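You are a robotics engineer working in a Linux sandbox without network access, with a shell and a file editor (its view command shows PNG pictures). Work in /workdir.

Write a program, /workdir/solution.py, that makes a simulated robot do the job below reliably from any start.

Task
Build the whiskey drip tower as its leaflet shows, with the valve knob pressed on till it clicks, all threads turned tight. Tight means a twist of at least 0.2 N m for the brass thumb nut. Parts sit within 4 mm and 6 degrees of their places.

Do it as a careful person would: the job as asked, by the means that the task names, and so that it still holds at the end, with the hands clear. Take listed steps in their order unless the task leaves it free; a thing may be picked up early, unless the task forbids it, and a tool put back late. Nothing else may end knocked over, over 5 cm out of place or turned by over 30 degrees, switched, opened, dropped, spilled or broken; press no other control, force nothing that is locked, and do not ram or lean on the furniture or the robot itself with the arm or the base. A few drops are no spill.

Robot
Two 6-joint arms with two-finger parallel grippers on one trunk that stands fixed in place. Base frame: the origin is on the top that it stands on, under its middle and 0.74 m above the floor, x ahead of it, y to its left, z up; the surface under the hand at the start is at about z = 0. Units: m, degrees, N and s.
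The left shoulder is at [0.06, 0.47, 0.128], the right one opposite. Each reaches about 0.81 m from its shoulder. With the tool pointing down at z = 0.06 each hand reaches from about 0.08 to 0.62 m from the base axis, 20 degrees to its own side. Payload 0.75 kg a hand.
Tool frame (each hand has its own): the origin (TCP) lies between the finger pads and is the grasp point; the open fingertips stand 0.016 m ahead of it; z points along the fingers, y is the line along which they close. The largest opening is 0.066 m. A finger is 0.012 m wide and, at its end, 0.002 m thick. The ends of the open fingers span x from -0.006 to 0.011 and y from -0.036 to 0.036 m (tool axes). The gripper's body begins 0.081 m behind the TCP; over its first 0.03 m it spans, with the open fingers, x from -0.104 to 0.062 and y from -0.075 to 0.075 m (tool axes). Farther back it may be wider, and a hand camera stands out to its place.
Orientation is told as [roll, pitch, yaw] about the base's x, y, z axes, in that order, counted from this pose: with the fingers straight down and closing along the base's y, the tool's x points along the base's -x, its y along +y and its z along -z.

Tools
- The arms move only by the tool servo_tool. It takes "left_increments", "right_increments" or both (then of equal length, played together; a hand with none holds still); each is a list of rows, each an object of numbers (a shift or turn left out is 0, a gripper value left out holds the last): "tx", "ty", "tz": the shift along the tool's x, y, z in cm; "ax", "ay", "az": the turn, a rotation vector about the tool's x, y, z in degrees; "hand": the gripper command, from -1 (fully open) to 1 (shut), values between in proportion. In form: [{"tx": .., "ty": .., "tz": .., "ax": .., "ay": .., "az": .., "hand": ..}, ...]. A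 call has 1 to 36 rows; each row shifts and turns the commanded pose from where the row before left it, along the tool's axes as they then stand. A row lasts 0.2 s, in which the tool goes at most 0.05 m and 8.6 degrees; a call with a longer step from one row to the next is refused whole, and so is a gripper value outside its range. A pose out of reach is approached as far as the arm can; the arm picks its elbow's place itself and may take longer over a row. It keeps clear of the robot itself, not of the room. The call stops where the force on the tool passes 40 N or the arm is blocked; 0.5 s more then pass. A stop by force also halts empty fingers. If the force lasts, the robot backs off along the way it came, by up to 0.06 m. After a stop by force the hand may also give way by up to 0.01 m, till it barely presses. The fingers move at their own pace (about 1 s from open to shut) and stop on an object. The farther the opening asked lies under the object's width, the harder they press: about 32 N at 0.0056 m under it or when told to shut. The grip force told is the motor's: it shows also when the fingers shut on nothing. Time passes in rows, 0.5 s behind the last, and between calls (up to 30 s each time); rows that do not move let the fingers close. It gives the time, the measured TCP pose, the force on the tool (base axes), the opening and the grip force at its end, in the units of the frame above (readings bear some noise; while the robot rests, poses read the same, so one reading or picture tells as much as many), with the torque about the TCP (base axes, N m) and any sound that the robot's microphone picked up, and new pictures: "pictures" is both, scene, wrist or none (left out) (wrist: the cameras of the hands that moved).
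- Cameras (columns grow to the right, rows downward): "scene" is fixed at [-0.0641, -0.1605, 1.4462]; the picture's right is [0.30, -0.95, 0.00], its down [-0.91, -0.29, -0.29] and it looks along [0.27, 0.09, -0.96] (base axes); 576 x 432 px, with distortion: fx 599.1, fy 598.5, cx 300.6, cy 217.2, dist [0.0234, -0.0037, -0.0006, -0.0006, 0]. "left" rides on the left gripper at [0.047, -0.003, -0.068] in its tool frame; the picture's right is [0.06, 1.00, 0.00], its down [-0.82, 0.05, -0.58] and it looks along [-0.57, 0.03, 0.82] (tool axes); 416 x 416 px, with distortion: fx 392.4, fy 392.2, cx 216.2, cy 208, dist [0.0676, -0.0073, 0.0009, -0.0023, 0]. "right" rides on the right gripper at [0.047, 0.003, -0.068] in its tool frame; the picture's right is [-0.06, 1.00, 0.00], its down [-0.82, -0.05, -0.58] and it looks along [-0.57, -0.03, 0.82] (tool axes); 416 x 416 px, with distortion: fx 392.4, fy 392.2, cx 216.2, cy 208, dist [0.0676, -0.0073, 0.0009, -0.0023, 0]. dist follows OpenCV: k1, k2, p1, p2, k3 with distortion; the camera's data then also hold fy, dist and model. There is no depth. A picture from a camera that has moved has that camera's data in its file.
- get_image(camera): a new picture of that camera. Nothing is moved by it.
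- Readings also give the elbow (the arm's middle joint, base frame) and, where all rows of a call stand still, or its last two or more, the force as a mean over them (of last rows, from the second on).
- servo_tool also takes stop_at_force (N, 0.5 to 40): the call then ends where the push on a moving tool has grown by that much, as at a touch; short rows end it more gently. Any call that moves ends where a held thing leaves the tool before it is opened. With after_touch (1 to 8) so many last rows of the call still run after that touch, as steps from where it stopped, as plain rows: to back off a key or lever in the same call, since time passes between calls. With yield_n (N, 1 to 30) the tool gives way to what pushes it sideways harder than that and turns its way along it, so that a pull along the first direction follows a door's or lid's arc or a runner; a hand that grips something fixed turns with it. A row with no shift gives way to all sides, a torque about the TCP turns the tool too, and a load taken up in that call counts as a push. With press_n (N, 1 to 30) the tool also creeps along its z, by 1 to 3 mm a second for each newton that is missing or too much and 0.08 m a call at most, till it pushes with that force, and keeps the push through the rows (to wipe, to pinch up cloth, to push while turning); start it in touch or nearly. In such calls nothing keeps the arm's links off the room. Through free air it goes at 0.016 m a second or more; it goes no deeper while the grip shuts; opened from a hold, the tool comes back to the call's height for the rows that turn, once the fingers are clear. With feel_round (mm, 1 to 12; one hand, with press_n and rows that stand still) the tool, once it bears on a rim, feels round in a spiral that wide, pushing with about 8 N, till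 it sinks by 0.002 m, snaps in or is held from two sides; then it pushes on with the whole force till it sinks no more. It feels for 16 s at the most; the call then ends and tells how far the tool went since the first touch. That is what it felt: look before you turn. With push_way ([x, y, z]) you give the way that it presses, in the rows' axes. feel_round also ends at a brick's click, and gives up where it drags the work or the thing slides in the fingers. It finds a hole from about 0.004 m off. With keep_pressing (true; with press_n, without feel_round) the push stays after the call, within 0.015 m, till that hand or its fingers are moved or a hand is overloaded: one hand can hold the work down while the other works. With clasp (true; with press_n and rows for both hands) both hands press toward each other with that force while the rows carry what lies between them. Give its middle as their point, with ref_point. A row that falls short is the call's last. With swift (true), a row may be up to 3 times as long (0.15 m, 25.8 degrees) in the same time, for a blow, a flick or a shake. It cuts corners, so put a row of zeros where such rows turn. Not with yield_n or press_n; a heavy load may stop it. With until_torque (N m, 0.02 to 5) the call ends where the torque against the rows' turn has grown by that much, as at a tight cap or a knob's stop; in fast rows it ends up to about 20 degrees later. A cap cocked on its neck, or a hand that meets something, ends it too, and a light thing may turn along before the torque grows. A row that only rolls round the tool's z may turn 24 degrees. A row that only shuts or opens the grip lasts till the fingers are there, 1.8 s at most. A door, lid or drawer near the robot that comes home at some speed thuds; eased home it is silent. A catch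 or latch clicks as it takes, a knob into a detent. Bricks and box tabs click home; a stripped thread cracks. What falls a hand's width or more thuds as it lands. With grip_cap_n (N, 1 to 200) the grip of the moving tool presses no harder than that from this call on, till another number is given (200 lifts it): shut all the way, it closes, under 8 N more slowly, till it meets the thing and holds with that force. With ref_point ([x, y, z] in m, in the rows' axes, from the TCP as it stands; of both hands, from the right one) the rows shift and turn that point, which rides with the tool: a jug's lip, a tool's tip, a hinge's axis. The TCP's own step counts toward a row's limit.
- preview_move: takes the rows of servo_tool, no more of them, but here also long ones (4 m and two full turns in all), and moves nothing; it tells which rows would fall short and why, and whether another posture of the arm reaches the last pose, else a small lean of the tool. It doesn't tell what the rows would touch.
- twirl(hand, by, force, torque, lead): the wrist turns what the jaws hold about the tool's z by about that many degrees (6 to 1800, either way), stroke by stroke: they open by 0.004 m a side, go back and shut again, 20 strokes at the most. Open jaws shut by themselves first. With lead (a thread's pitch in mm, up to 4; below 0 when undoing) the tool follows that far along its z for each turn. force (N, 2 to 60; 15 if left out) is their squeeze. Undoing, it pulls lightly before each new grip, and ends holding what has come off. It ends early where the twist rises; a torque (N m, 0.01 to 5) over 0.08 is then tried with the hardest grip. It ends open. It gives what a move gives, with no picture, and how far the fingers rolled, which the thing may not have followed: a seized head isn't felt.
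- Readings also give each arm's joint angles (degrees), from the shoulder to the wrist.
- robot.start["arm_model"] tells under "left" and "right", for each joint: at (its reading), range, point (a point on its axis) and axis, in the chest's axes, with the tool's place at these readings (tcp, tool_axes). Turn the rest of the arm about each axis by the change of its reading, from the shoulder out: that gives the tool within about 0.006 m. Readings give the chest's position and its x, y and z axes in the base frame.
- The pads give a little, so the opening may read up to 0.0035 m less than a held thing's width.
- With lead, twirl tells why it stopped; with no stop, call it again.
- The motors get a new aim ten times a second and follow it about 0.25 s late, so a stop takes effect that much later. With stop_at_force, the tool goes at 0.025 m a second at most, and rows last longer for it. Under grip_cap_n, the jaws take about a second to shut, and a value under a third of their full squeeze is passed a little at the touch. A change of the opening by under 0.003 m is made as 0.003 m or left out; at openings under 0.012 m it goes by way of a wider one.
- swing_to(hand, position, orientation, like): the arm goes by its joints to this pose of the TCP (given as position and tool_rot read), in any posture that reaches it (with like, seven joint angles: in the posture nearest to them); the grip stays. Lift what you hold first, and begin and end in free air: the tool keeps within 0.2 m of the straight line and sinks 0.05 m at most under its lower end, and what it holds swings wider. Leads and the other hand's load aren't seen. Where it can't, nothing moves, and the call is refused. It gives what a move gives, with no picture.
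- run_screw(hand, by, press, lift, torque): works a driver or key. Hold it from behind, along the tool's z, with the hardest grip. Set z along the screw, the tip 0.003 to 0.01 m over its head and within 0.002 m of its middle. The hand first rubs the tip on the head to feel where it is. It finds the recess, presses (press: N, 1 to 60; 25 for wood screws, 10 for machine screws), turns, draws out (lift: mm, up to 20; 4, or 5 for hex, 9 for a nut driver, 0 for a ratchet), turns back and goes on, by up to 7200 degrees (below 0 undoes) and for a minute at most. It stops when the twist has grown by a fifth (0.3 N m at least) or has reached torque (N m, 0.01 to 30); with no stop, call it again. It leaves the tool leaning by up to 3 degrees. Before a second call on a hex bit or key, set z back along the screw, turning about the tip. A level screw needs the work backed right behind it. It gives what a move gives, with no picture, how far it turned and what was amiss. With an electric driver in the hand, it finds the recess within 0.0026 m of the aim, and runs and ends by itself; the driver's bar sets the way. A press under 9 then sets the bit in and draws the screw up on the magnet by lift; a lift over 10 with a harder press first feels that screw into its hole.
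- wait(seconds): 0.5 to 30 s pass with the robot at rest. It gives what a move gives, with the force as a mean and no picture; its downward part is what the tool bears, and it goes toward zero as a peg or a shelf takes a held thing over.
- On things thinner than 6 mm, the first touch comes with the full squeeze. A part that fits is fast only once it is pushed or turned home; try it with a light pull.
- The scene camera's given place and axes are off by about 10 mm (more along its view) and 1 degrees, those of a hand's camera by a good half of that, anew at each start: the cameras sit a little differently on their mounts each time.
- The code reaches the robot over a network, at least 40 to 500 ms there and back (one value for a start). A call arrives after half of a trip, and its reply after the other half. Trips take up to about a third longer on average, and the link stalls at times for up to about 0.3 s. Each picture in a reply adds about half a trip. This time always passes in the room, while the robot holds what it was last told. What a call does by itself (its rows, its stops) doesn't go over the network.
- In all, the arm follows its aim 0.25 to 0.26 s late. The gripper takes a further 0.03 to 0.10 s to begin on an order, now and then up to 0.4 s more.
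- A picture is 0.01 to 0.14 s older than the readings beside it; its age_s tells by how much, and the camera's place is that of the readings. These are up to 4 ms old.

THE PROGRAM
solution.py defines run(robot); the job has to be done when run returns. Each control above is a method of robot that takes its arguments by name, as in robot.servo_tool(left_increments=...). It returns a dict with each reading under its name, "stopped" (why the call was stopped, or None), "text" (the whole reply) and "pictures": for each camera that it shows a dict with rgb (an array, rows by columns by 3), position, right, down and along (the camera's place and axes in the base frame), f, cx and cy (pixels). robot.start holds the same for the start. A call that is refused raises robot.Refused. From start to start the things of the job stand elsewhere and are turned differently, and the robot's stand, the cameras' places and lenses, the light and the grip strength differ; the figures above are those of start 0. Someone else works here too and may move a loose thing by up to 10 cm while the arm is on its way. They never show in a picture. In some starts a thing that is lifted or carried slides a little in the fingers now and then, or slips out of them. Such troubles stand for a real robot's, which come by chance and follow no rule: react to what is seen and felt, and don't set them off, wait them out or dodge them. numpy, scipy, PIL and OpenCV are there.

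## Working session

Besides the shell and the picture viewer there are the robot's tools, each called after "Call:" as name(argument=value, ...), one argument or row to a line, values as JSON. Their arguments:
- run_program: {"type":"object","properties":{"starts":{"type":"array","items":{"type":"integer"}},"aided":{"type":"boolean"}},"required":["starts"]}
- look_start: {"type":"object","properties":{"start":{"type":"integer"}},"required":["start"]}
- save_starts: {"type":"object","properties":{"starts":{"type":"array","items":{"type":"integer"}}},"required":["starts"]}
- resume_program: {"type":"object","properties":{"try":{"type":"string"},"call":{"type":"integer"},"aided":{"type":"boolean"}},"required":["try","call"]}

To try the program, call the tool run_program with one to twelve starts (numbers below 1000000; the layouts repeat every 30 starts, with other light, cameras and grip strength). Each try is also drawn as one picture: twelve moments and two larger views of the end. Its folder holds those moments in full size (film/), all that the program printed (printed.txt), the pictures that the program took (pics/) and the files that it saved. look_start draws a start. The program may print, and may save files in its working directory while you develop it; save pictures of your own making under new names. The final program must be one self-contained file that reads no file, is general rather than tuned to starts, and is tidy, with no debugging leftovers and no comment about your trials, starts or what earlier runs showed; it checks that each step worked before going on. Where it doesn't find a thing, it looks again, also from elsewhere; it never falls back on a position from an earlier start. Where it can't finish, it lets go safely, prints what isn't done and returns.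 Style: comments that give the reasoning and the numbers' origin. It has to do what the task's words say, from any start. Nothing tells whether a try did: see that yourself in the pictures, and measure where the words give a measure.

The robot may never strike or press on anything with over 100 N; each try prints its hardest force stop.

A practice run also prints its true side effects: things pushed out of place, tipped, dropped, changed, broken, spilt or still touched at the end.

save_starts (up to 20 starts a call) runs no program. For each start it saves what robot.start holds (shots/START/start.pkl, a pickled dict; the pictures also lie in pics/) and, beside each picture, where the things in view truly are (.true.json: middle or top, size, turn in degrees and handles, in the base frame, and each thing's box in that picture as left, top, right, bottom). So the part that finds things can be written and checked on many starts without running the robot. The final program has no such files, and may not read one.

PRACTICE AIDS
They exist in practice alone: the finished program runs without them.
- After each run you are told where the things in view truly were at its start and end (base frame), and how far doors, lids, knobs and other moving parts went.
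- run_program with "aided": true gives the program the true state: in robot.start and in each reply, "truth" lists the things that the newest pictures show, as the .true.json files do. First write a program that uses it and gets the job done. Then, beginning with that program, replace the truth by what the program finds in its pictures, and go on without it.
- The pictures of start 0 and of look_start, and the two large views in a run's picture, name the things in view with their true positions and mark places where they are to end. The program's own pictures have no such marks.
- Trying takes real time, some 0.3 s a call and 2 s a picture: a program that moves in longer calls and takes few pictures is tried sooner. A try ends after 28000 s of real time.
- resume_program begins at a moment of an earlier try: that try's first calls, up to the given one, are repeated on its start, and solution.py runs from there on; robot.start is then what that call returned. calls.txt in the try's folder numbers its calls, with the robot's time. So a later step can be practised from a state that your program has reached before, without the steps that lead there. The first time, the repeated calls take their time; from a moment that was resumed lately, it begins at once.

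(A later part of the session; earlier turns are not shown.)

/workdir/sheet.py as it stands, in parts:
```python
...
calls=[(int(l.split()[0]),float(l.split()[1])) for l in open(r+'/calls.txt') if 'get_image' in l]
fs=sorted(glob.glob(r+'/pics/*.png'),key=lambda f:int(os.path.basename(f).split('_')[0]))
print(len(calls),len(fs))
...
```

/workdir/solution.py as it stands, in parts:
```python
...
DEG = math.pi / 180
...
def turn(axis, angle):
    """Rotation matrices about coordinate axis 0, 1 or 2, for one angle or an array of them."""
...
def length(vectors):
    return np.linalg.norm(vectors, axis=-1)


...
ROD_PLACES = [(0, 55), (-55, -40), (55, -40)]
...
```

View /workdir/v/ends057.png

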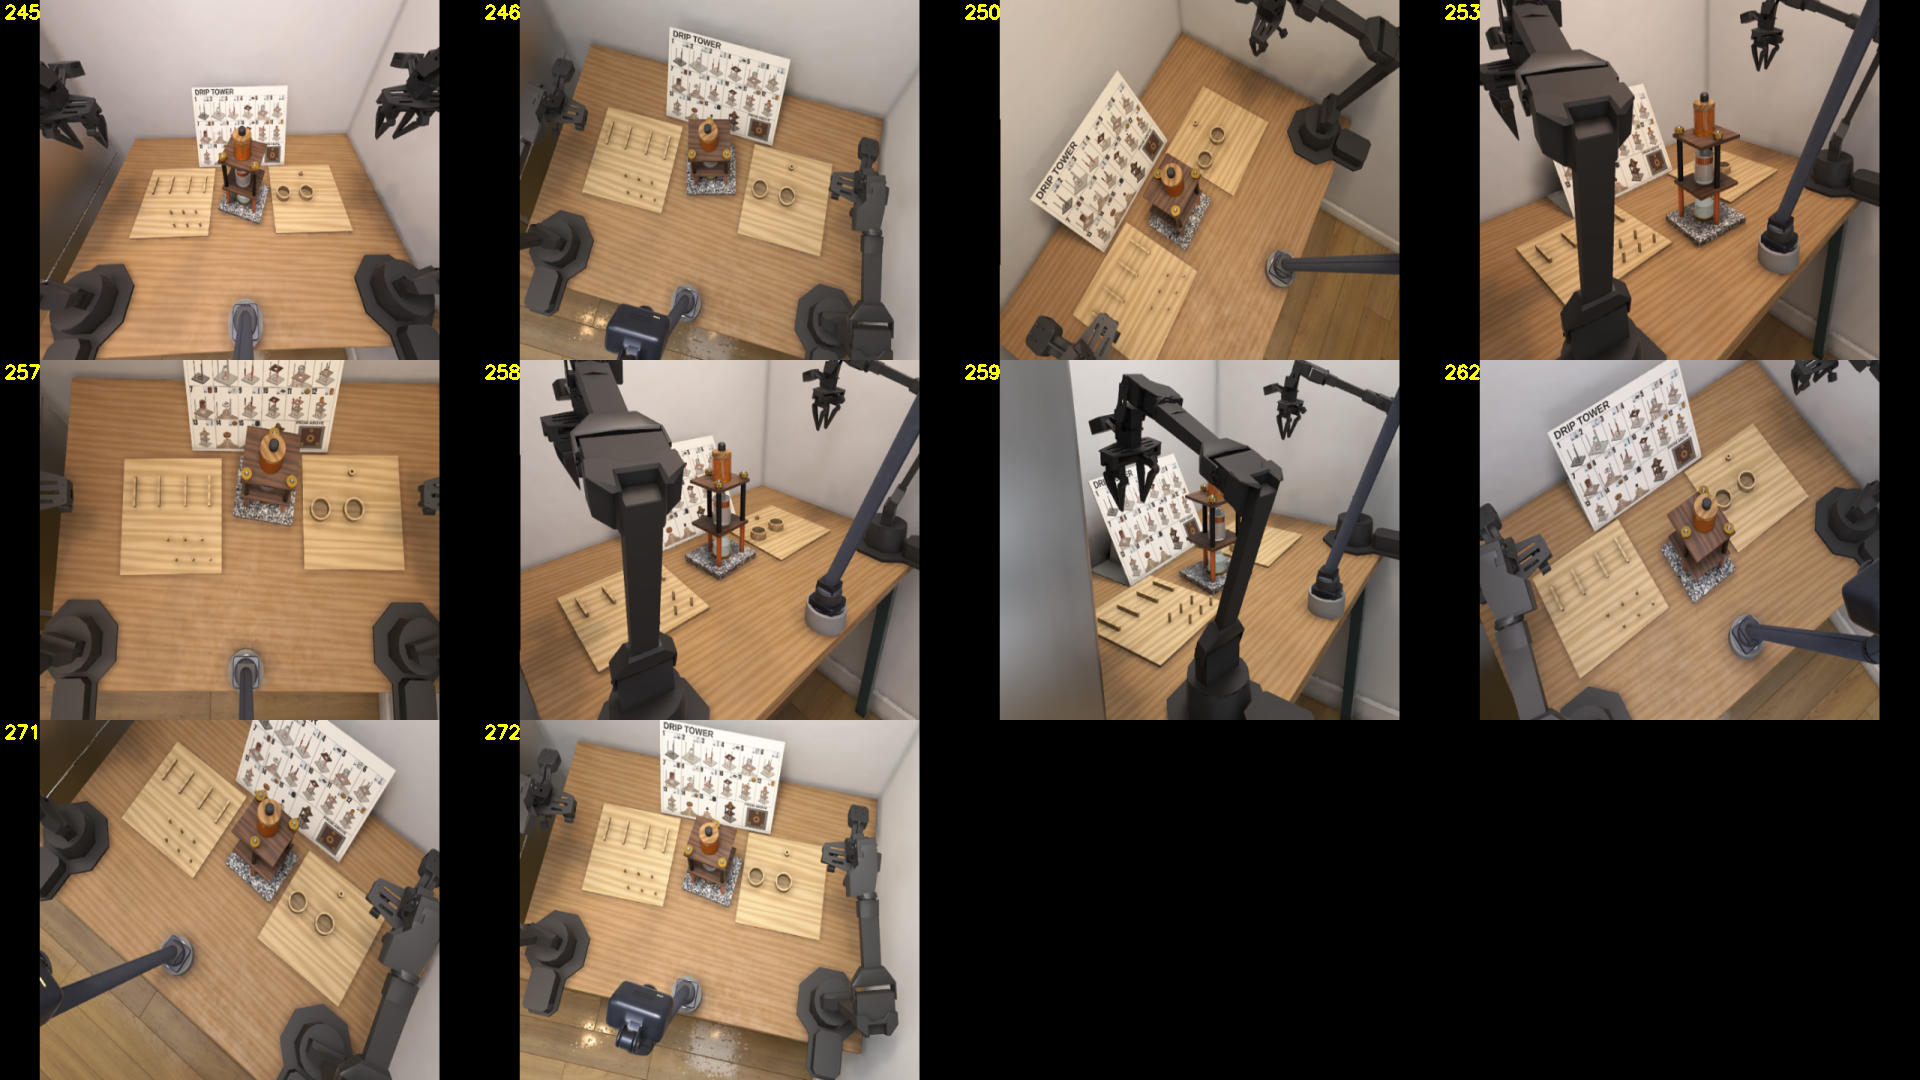

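View /workdir/v/troubles057.png

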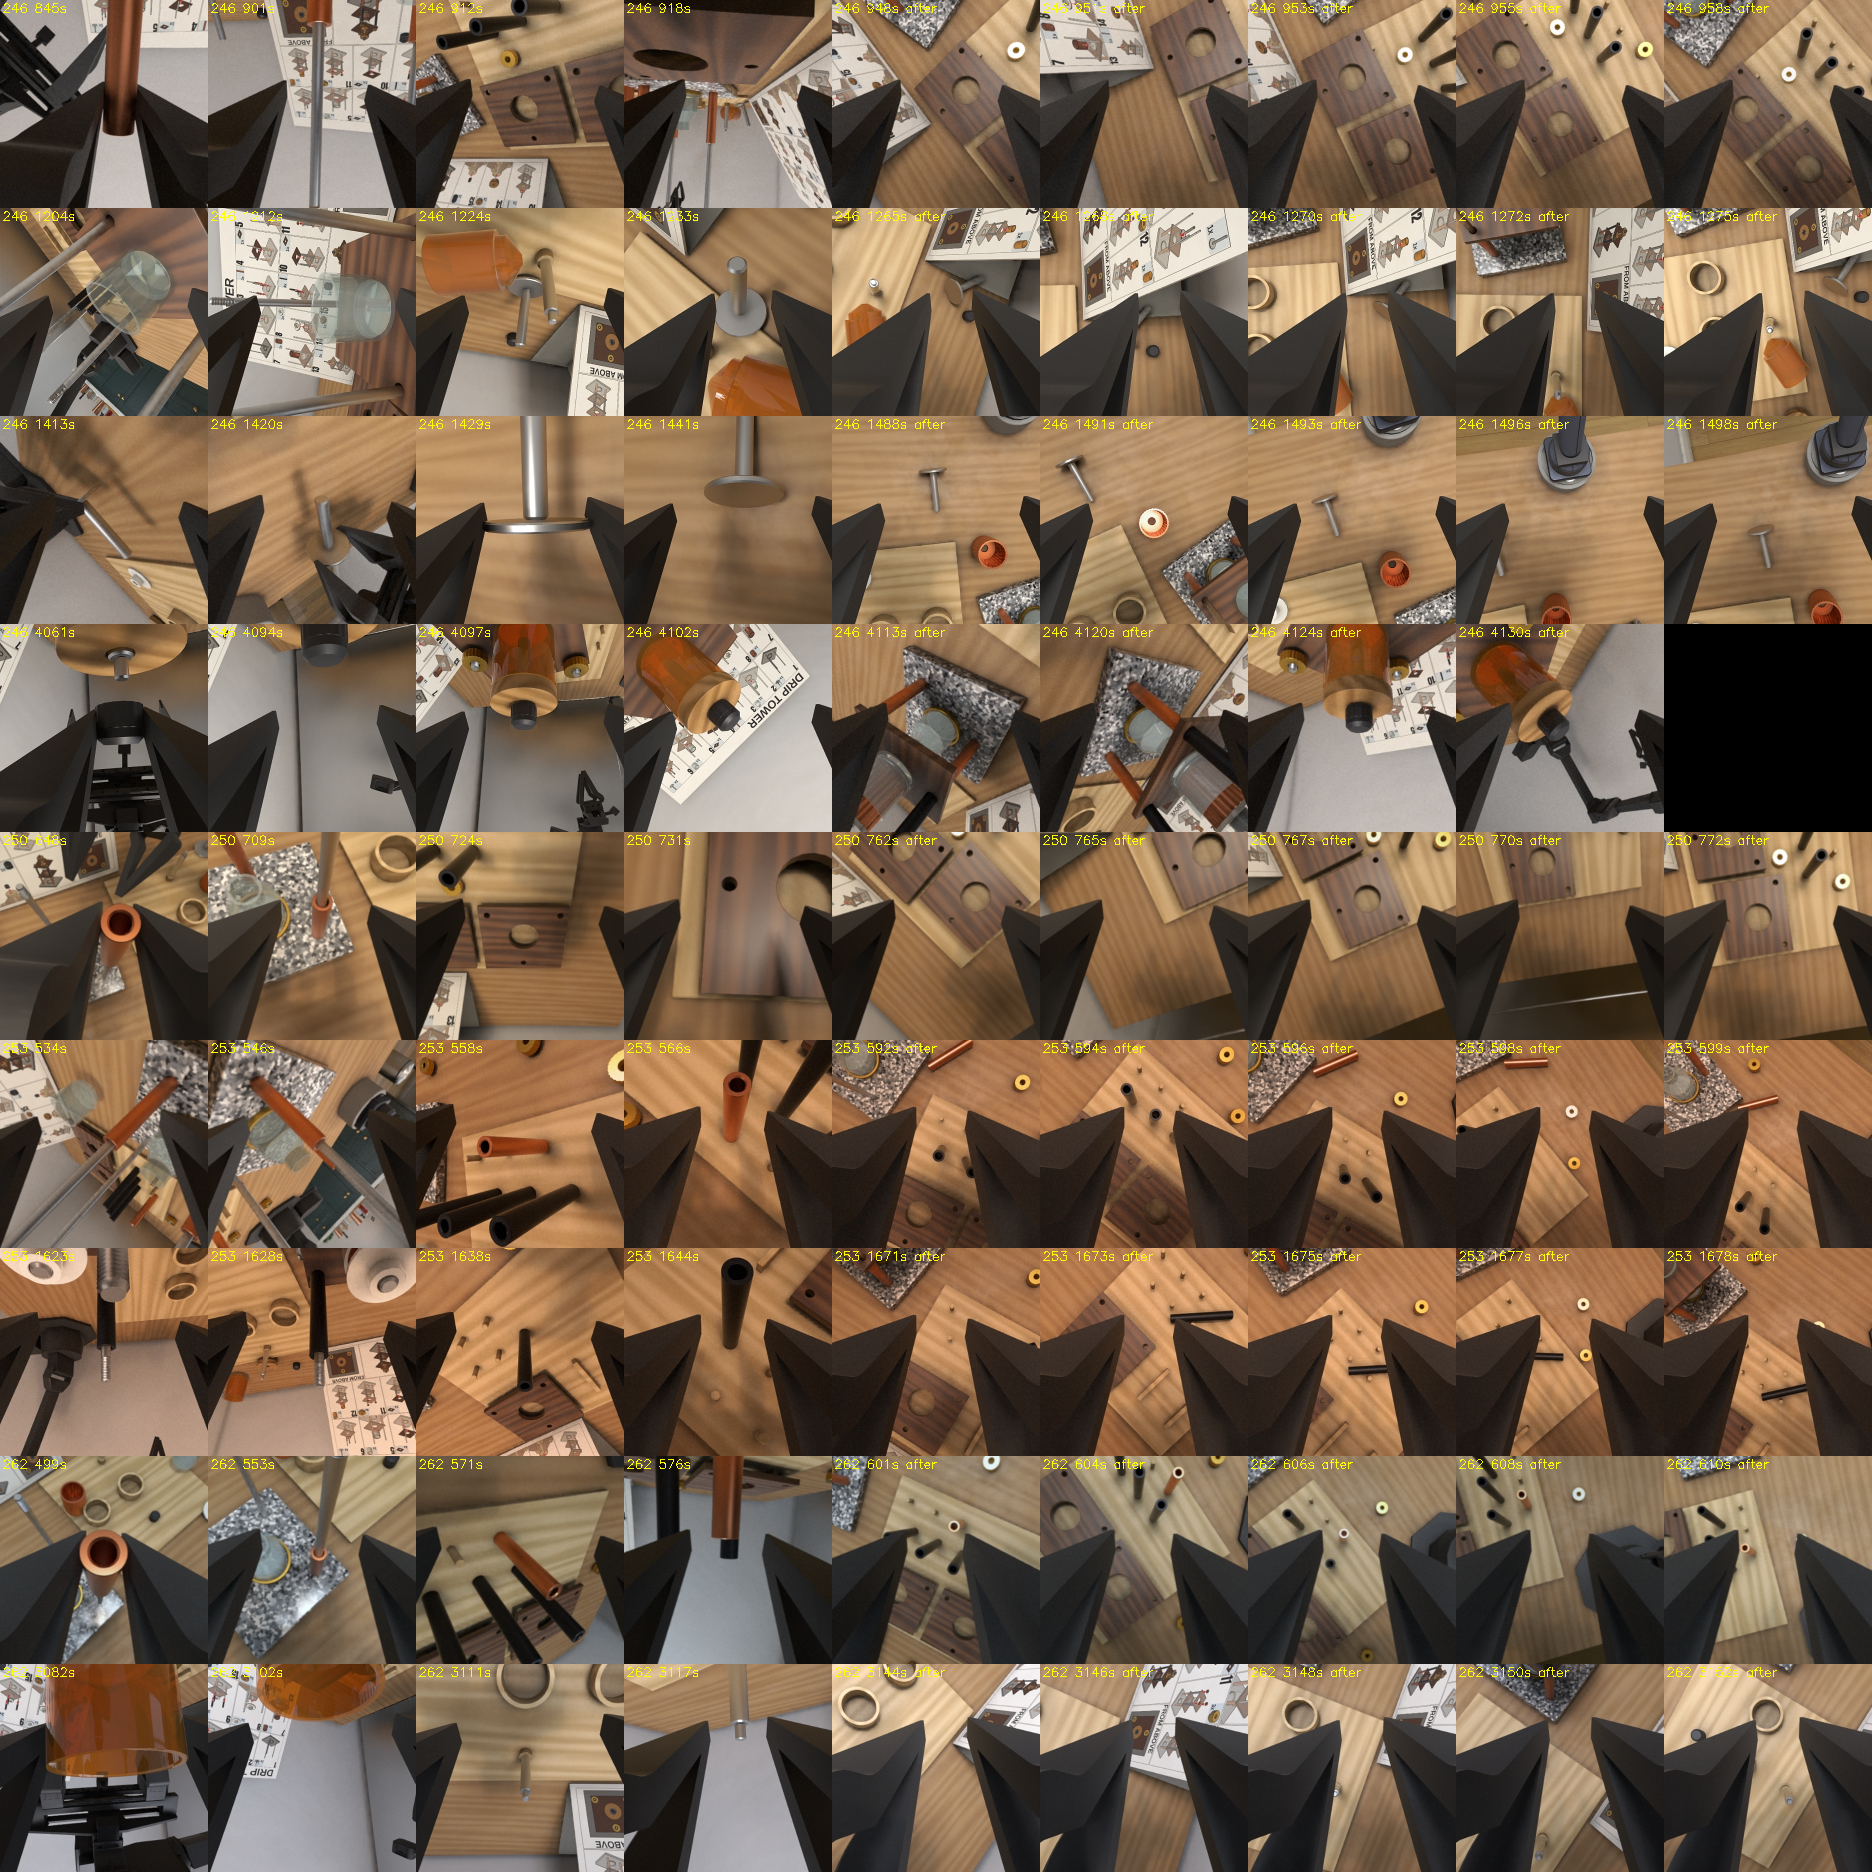

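```bash
cd /workdir; cat > t_meas.py <<'E'
from off import *
import os
# true end positions (mm) as the run reported them: foot, on-axis parts, parts on rods, decks (x,y,yaw)
T={245:((381,-2,-110),[(376,0),(377,2),(376,2),(377,1),(377,1),(376,0),(376,0)],[(359,66),(320,-38),(428,-19)],[(383,-2,-110),(384,-2,-110)]),
246:((413,19,-76),[(408,17),(409,18),(407,19),(408,20),(408,21)],[(356,61),(356,62),(383,-45),(382,-45),(461,31)],[(416,19,-76),(415,20,-76)]),
250:((385,20,-90),[(380,20),(381,20)],[(341,75),(340,76),(339,-35),(340,-34),(435,20)],[(388,21,-90),(387,21,-90)]),
253:((240,3,81),[(246,2),(247,2),(246,1),(247,1),(245,2),(246,3)],[(192,11),(276,-58),(294,51),(294,50)],[(239,3,81)]),
257:((440,-58,-98),[(435,-57),(436,-57),(435,-58)],[(403,3),(388,-105),(388,-106),(490,-64)],[(443,-57,-98),(443,-58,-98)]),
258:((388,16,-85),[(382,17),(384,15),(385,16),(385,15),(383,16),(384,16)],[(438,21),(338,67),(348,-43),(348,-42)],[(389,17,-85),(391,16,-85)]),
259:((363,15,-103),[(358,15),(359,15),(358,16),(358,17)],[(412,3),(412,4),(332,79),(306,-28)],[(366,15,-103)]),
262:((246,-5,0),[(245,-11),(244,-11),(244,-12),(243,-12)],[(246,45),(245,45),(191,-51),(190,-50),(301,-50)],[(245,-2,0),(246,-3,0)]),
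271:((362,-61,88),[(367,-61),(366,-61)],[(313,-59),(406,-118),(405,-118),(409,-8),(312,-59)],[(361,-61,88)]),
272:((374,-13,-99),[(370,-11),(368,-12),(367,-13),(368,-13)],[(338,48),(322,-61),(321,-61),(423,-21)],[(377,-14,-99),(377,-13,-99)])}
print(ROD_PLACES)
for s,(f,ax,rod,dk) in T.items():
    R=turn(2,f[2]*DEG)[:2,:2];loc=lambda p:(np.array(p,float)[:,:2]-f[:2])@R+(0,5)
    print(s,'axis %.1f'%length(loc(ax)).max(),'rods %.1f'%length(loc(rod)[:,None]-np.array(ROD_PLACES)).min(1).max(),'deck',loc(dk).round(1).tolist(),[d[2]-f[2] for d in dk])
ims=[]
for r in sorted(glob.glob('runs/057_start*')):
    f=sorted(glob.glob(r+'/pics/*.png'),key=lambda f:int(os.path.basename(f).split('_')[0]))[-1]
    im=cv2.resize(cv2.imread(f),(330,330),interpolation=cv2.INTER_AREA);cv2.putText(im,r[-3:],(4,322),0,.6,(0,255,255),2);ims.append(im)
cv2.imwrite('v/knobs057.png',np.vstack([np.hstack(ims[:5]),np.hstack(ims[5:])]))
E
python3 t_meas.py; cmp solution.py runs/057_start245/solution.py && echo "same file as was run"; grep -nE "open\(|pickle|truth|#D|say\(|imwrite|np\.load|np\.save" solution.py; grep -n "def tighten" -B2 -A40 src/o_turn.py | grep -v '#D$' | head -70
```

```text
[(0, 55), (-55, -40), (55, -40)]
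245 axis 2.4 rods 1.7 deck [[-0.7, 6.9], [-1.0, 7.8]] [0, 0]
246 axis 3.2 rods 0.7 deck [[0.7, 7.9], [-0.5, 7.2]] [0, 0]
250 axis 1.0 rods 1.0 deck [[-1.0, 8.0], [-1.0, 7.0]] [0, 0]
253 axis 2.4 rods 1.4 deck [[-0.2, 6.0]] [0]
257 axis 1.0 rods 1.2 deck [[-1.4, 7.8], [-0.4, 8.0]] [0, 0]
258 axis 2.1 rods 0.7 deck [[-0.9, 6.1], [0.3, 8.0]] [0, 0]
259 axis 1.4 rods 0.9 deck [[-0.7, 7.9]] [0]
262 axis 3.6 rods 1.0 deck [[-1.0, 8.0], [0.0, 7.0]] [0, 0]
271 axis 1.0 rods 1.1 deck [[-0.0, 6.0]] [0]
272 axis 2.2 rods 1.3 deck [[0.5, 8.1], [-0.5, 8.0]] [0, 0]
same file as was run
63-        return gap
64-
65:    def tighten(self, nut):
66-        """Runs a nut down its rod, stroke by stroke, until three readings have shown it tight."""
67-        nut.pose = frame(nut.pose[:3, 3])
68-        self.clear_away()
69-        arm, grasp, first, span = self.plan_strokes(nut)
71-        knots = np.r_[0, np.linspace(8 * DEG, span, 5)]
72-
73-        def tools(angles):
74-            return nut.pose @ first @ turn_pose(-angles) @ grasp.tool
75-
76-        def forward(angles, **options):
77-            rows = np.array([np.interp(angles[1:], knots, column) for column in trims.T]).T
78-            arm.go_through(tools(angles), rows, **options)
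79-
80-        def back(angle):
81-            angles = eased(angle, 0)
82-            arm.go_through(tools(angles), np.linspace(arm.trim, trims[0], len(angles))[1:])
84-            trims[0] = arm.better_trim()
85-
86-        def rehearse(strokes):
87-            """Strokes with open fingers show how the arm strays along the way, and the twist of its own friction."""
88-            friction[:] = 0
89-            for _ in range(strokes):
90-                for k in range(1, len(knots)):
91-                    forward(eased(knots[k - 1], knots[k]))
93-                    trims[k:] += arm.better_trim() - arm.trim
94-                    friction[k] += abs(arm.twist_about(nut.middle)) / strokes
95-                back(span)
96-            return nut.pose[:2, 3]
97-
98-        arm.grip(grasp.opening)
99-        self.room.travel(arm, arm.joints_for(tools(0) @ frame((0, 0, -RUN_IN))))
100-        self.shaken = True
101-        self.see_nut(arm, nut)
102-        arm.arrive(tools(0) @ frame((0, 0, -0.028)), tools(0)[:3, 2])
103-        arm.go_on(tools(0))
104-        trims, friction = np.tile(arm.better_trim(), (len(knots), 1)), np.zeros(len(knots))
105-        rehearsed_at = rehearse(3)
```

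View /workdir/v/knobs057.png

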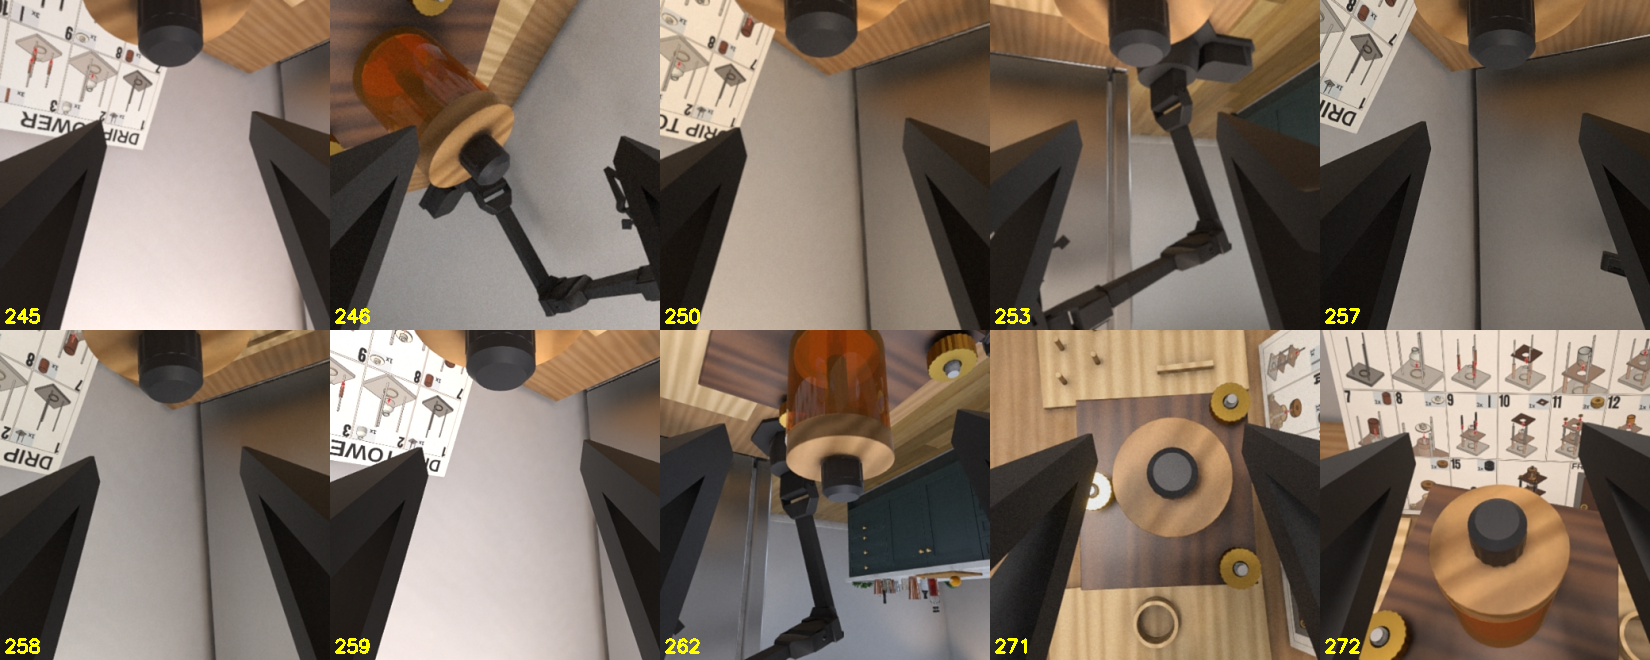

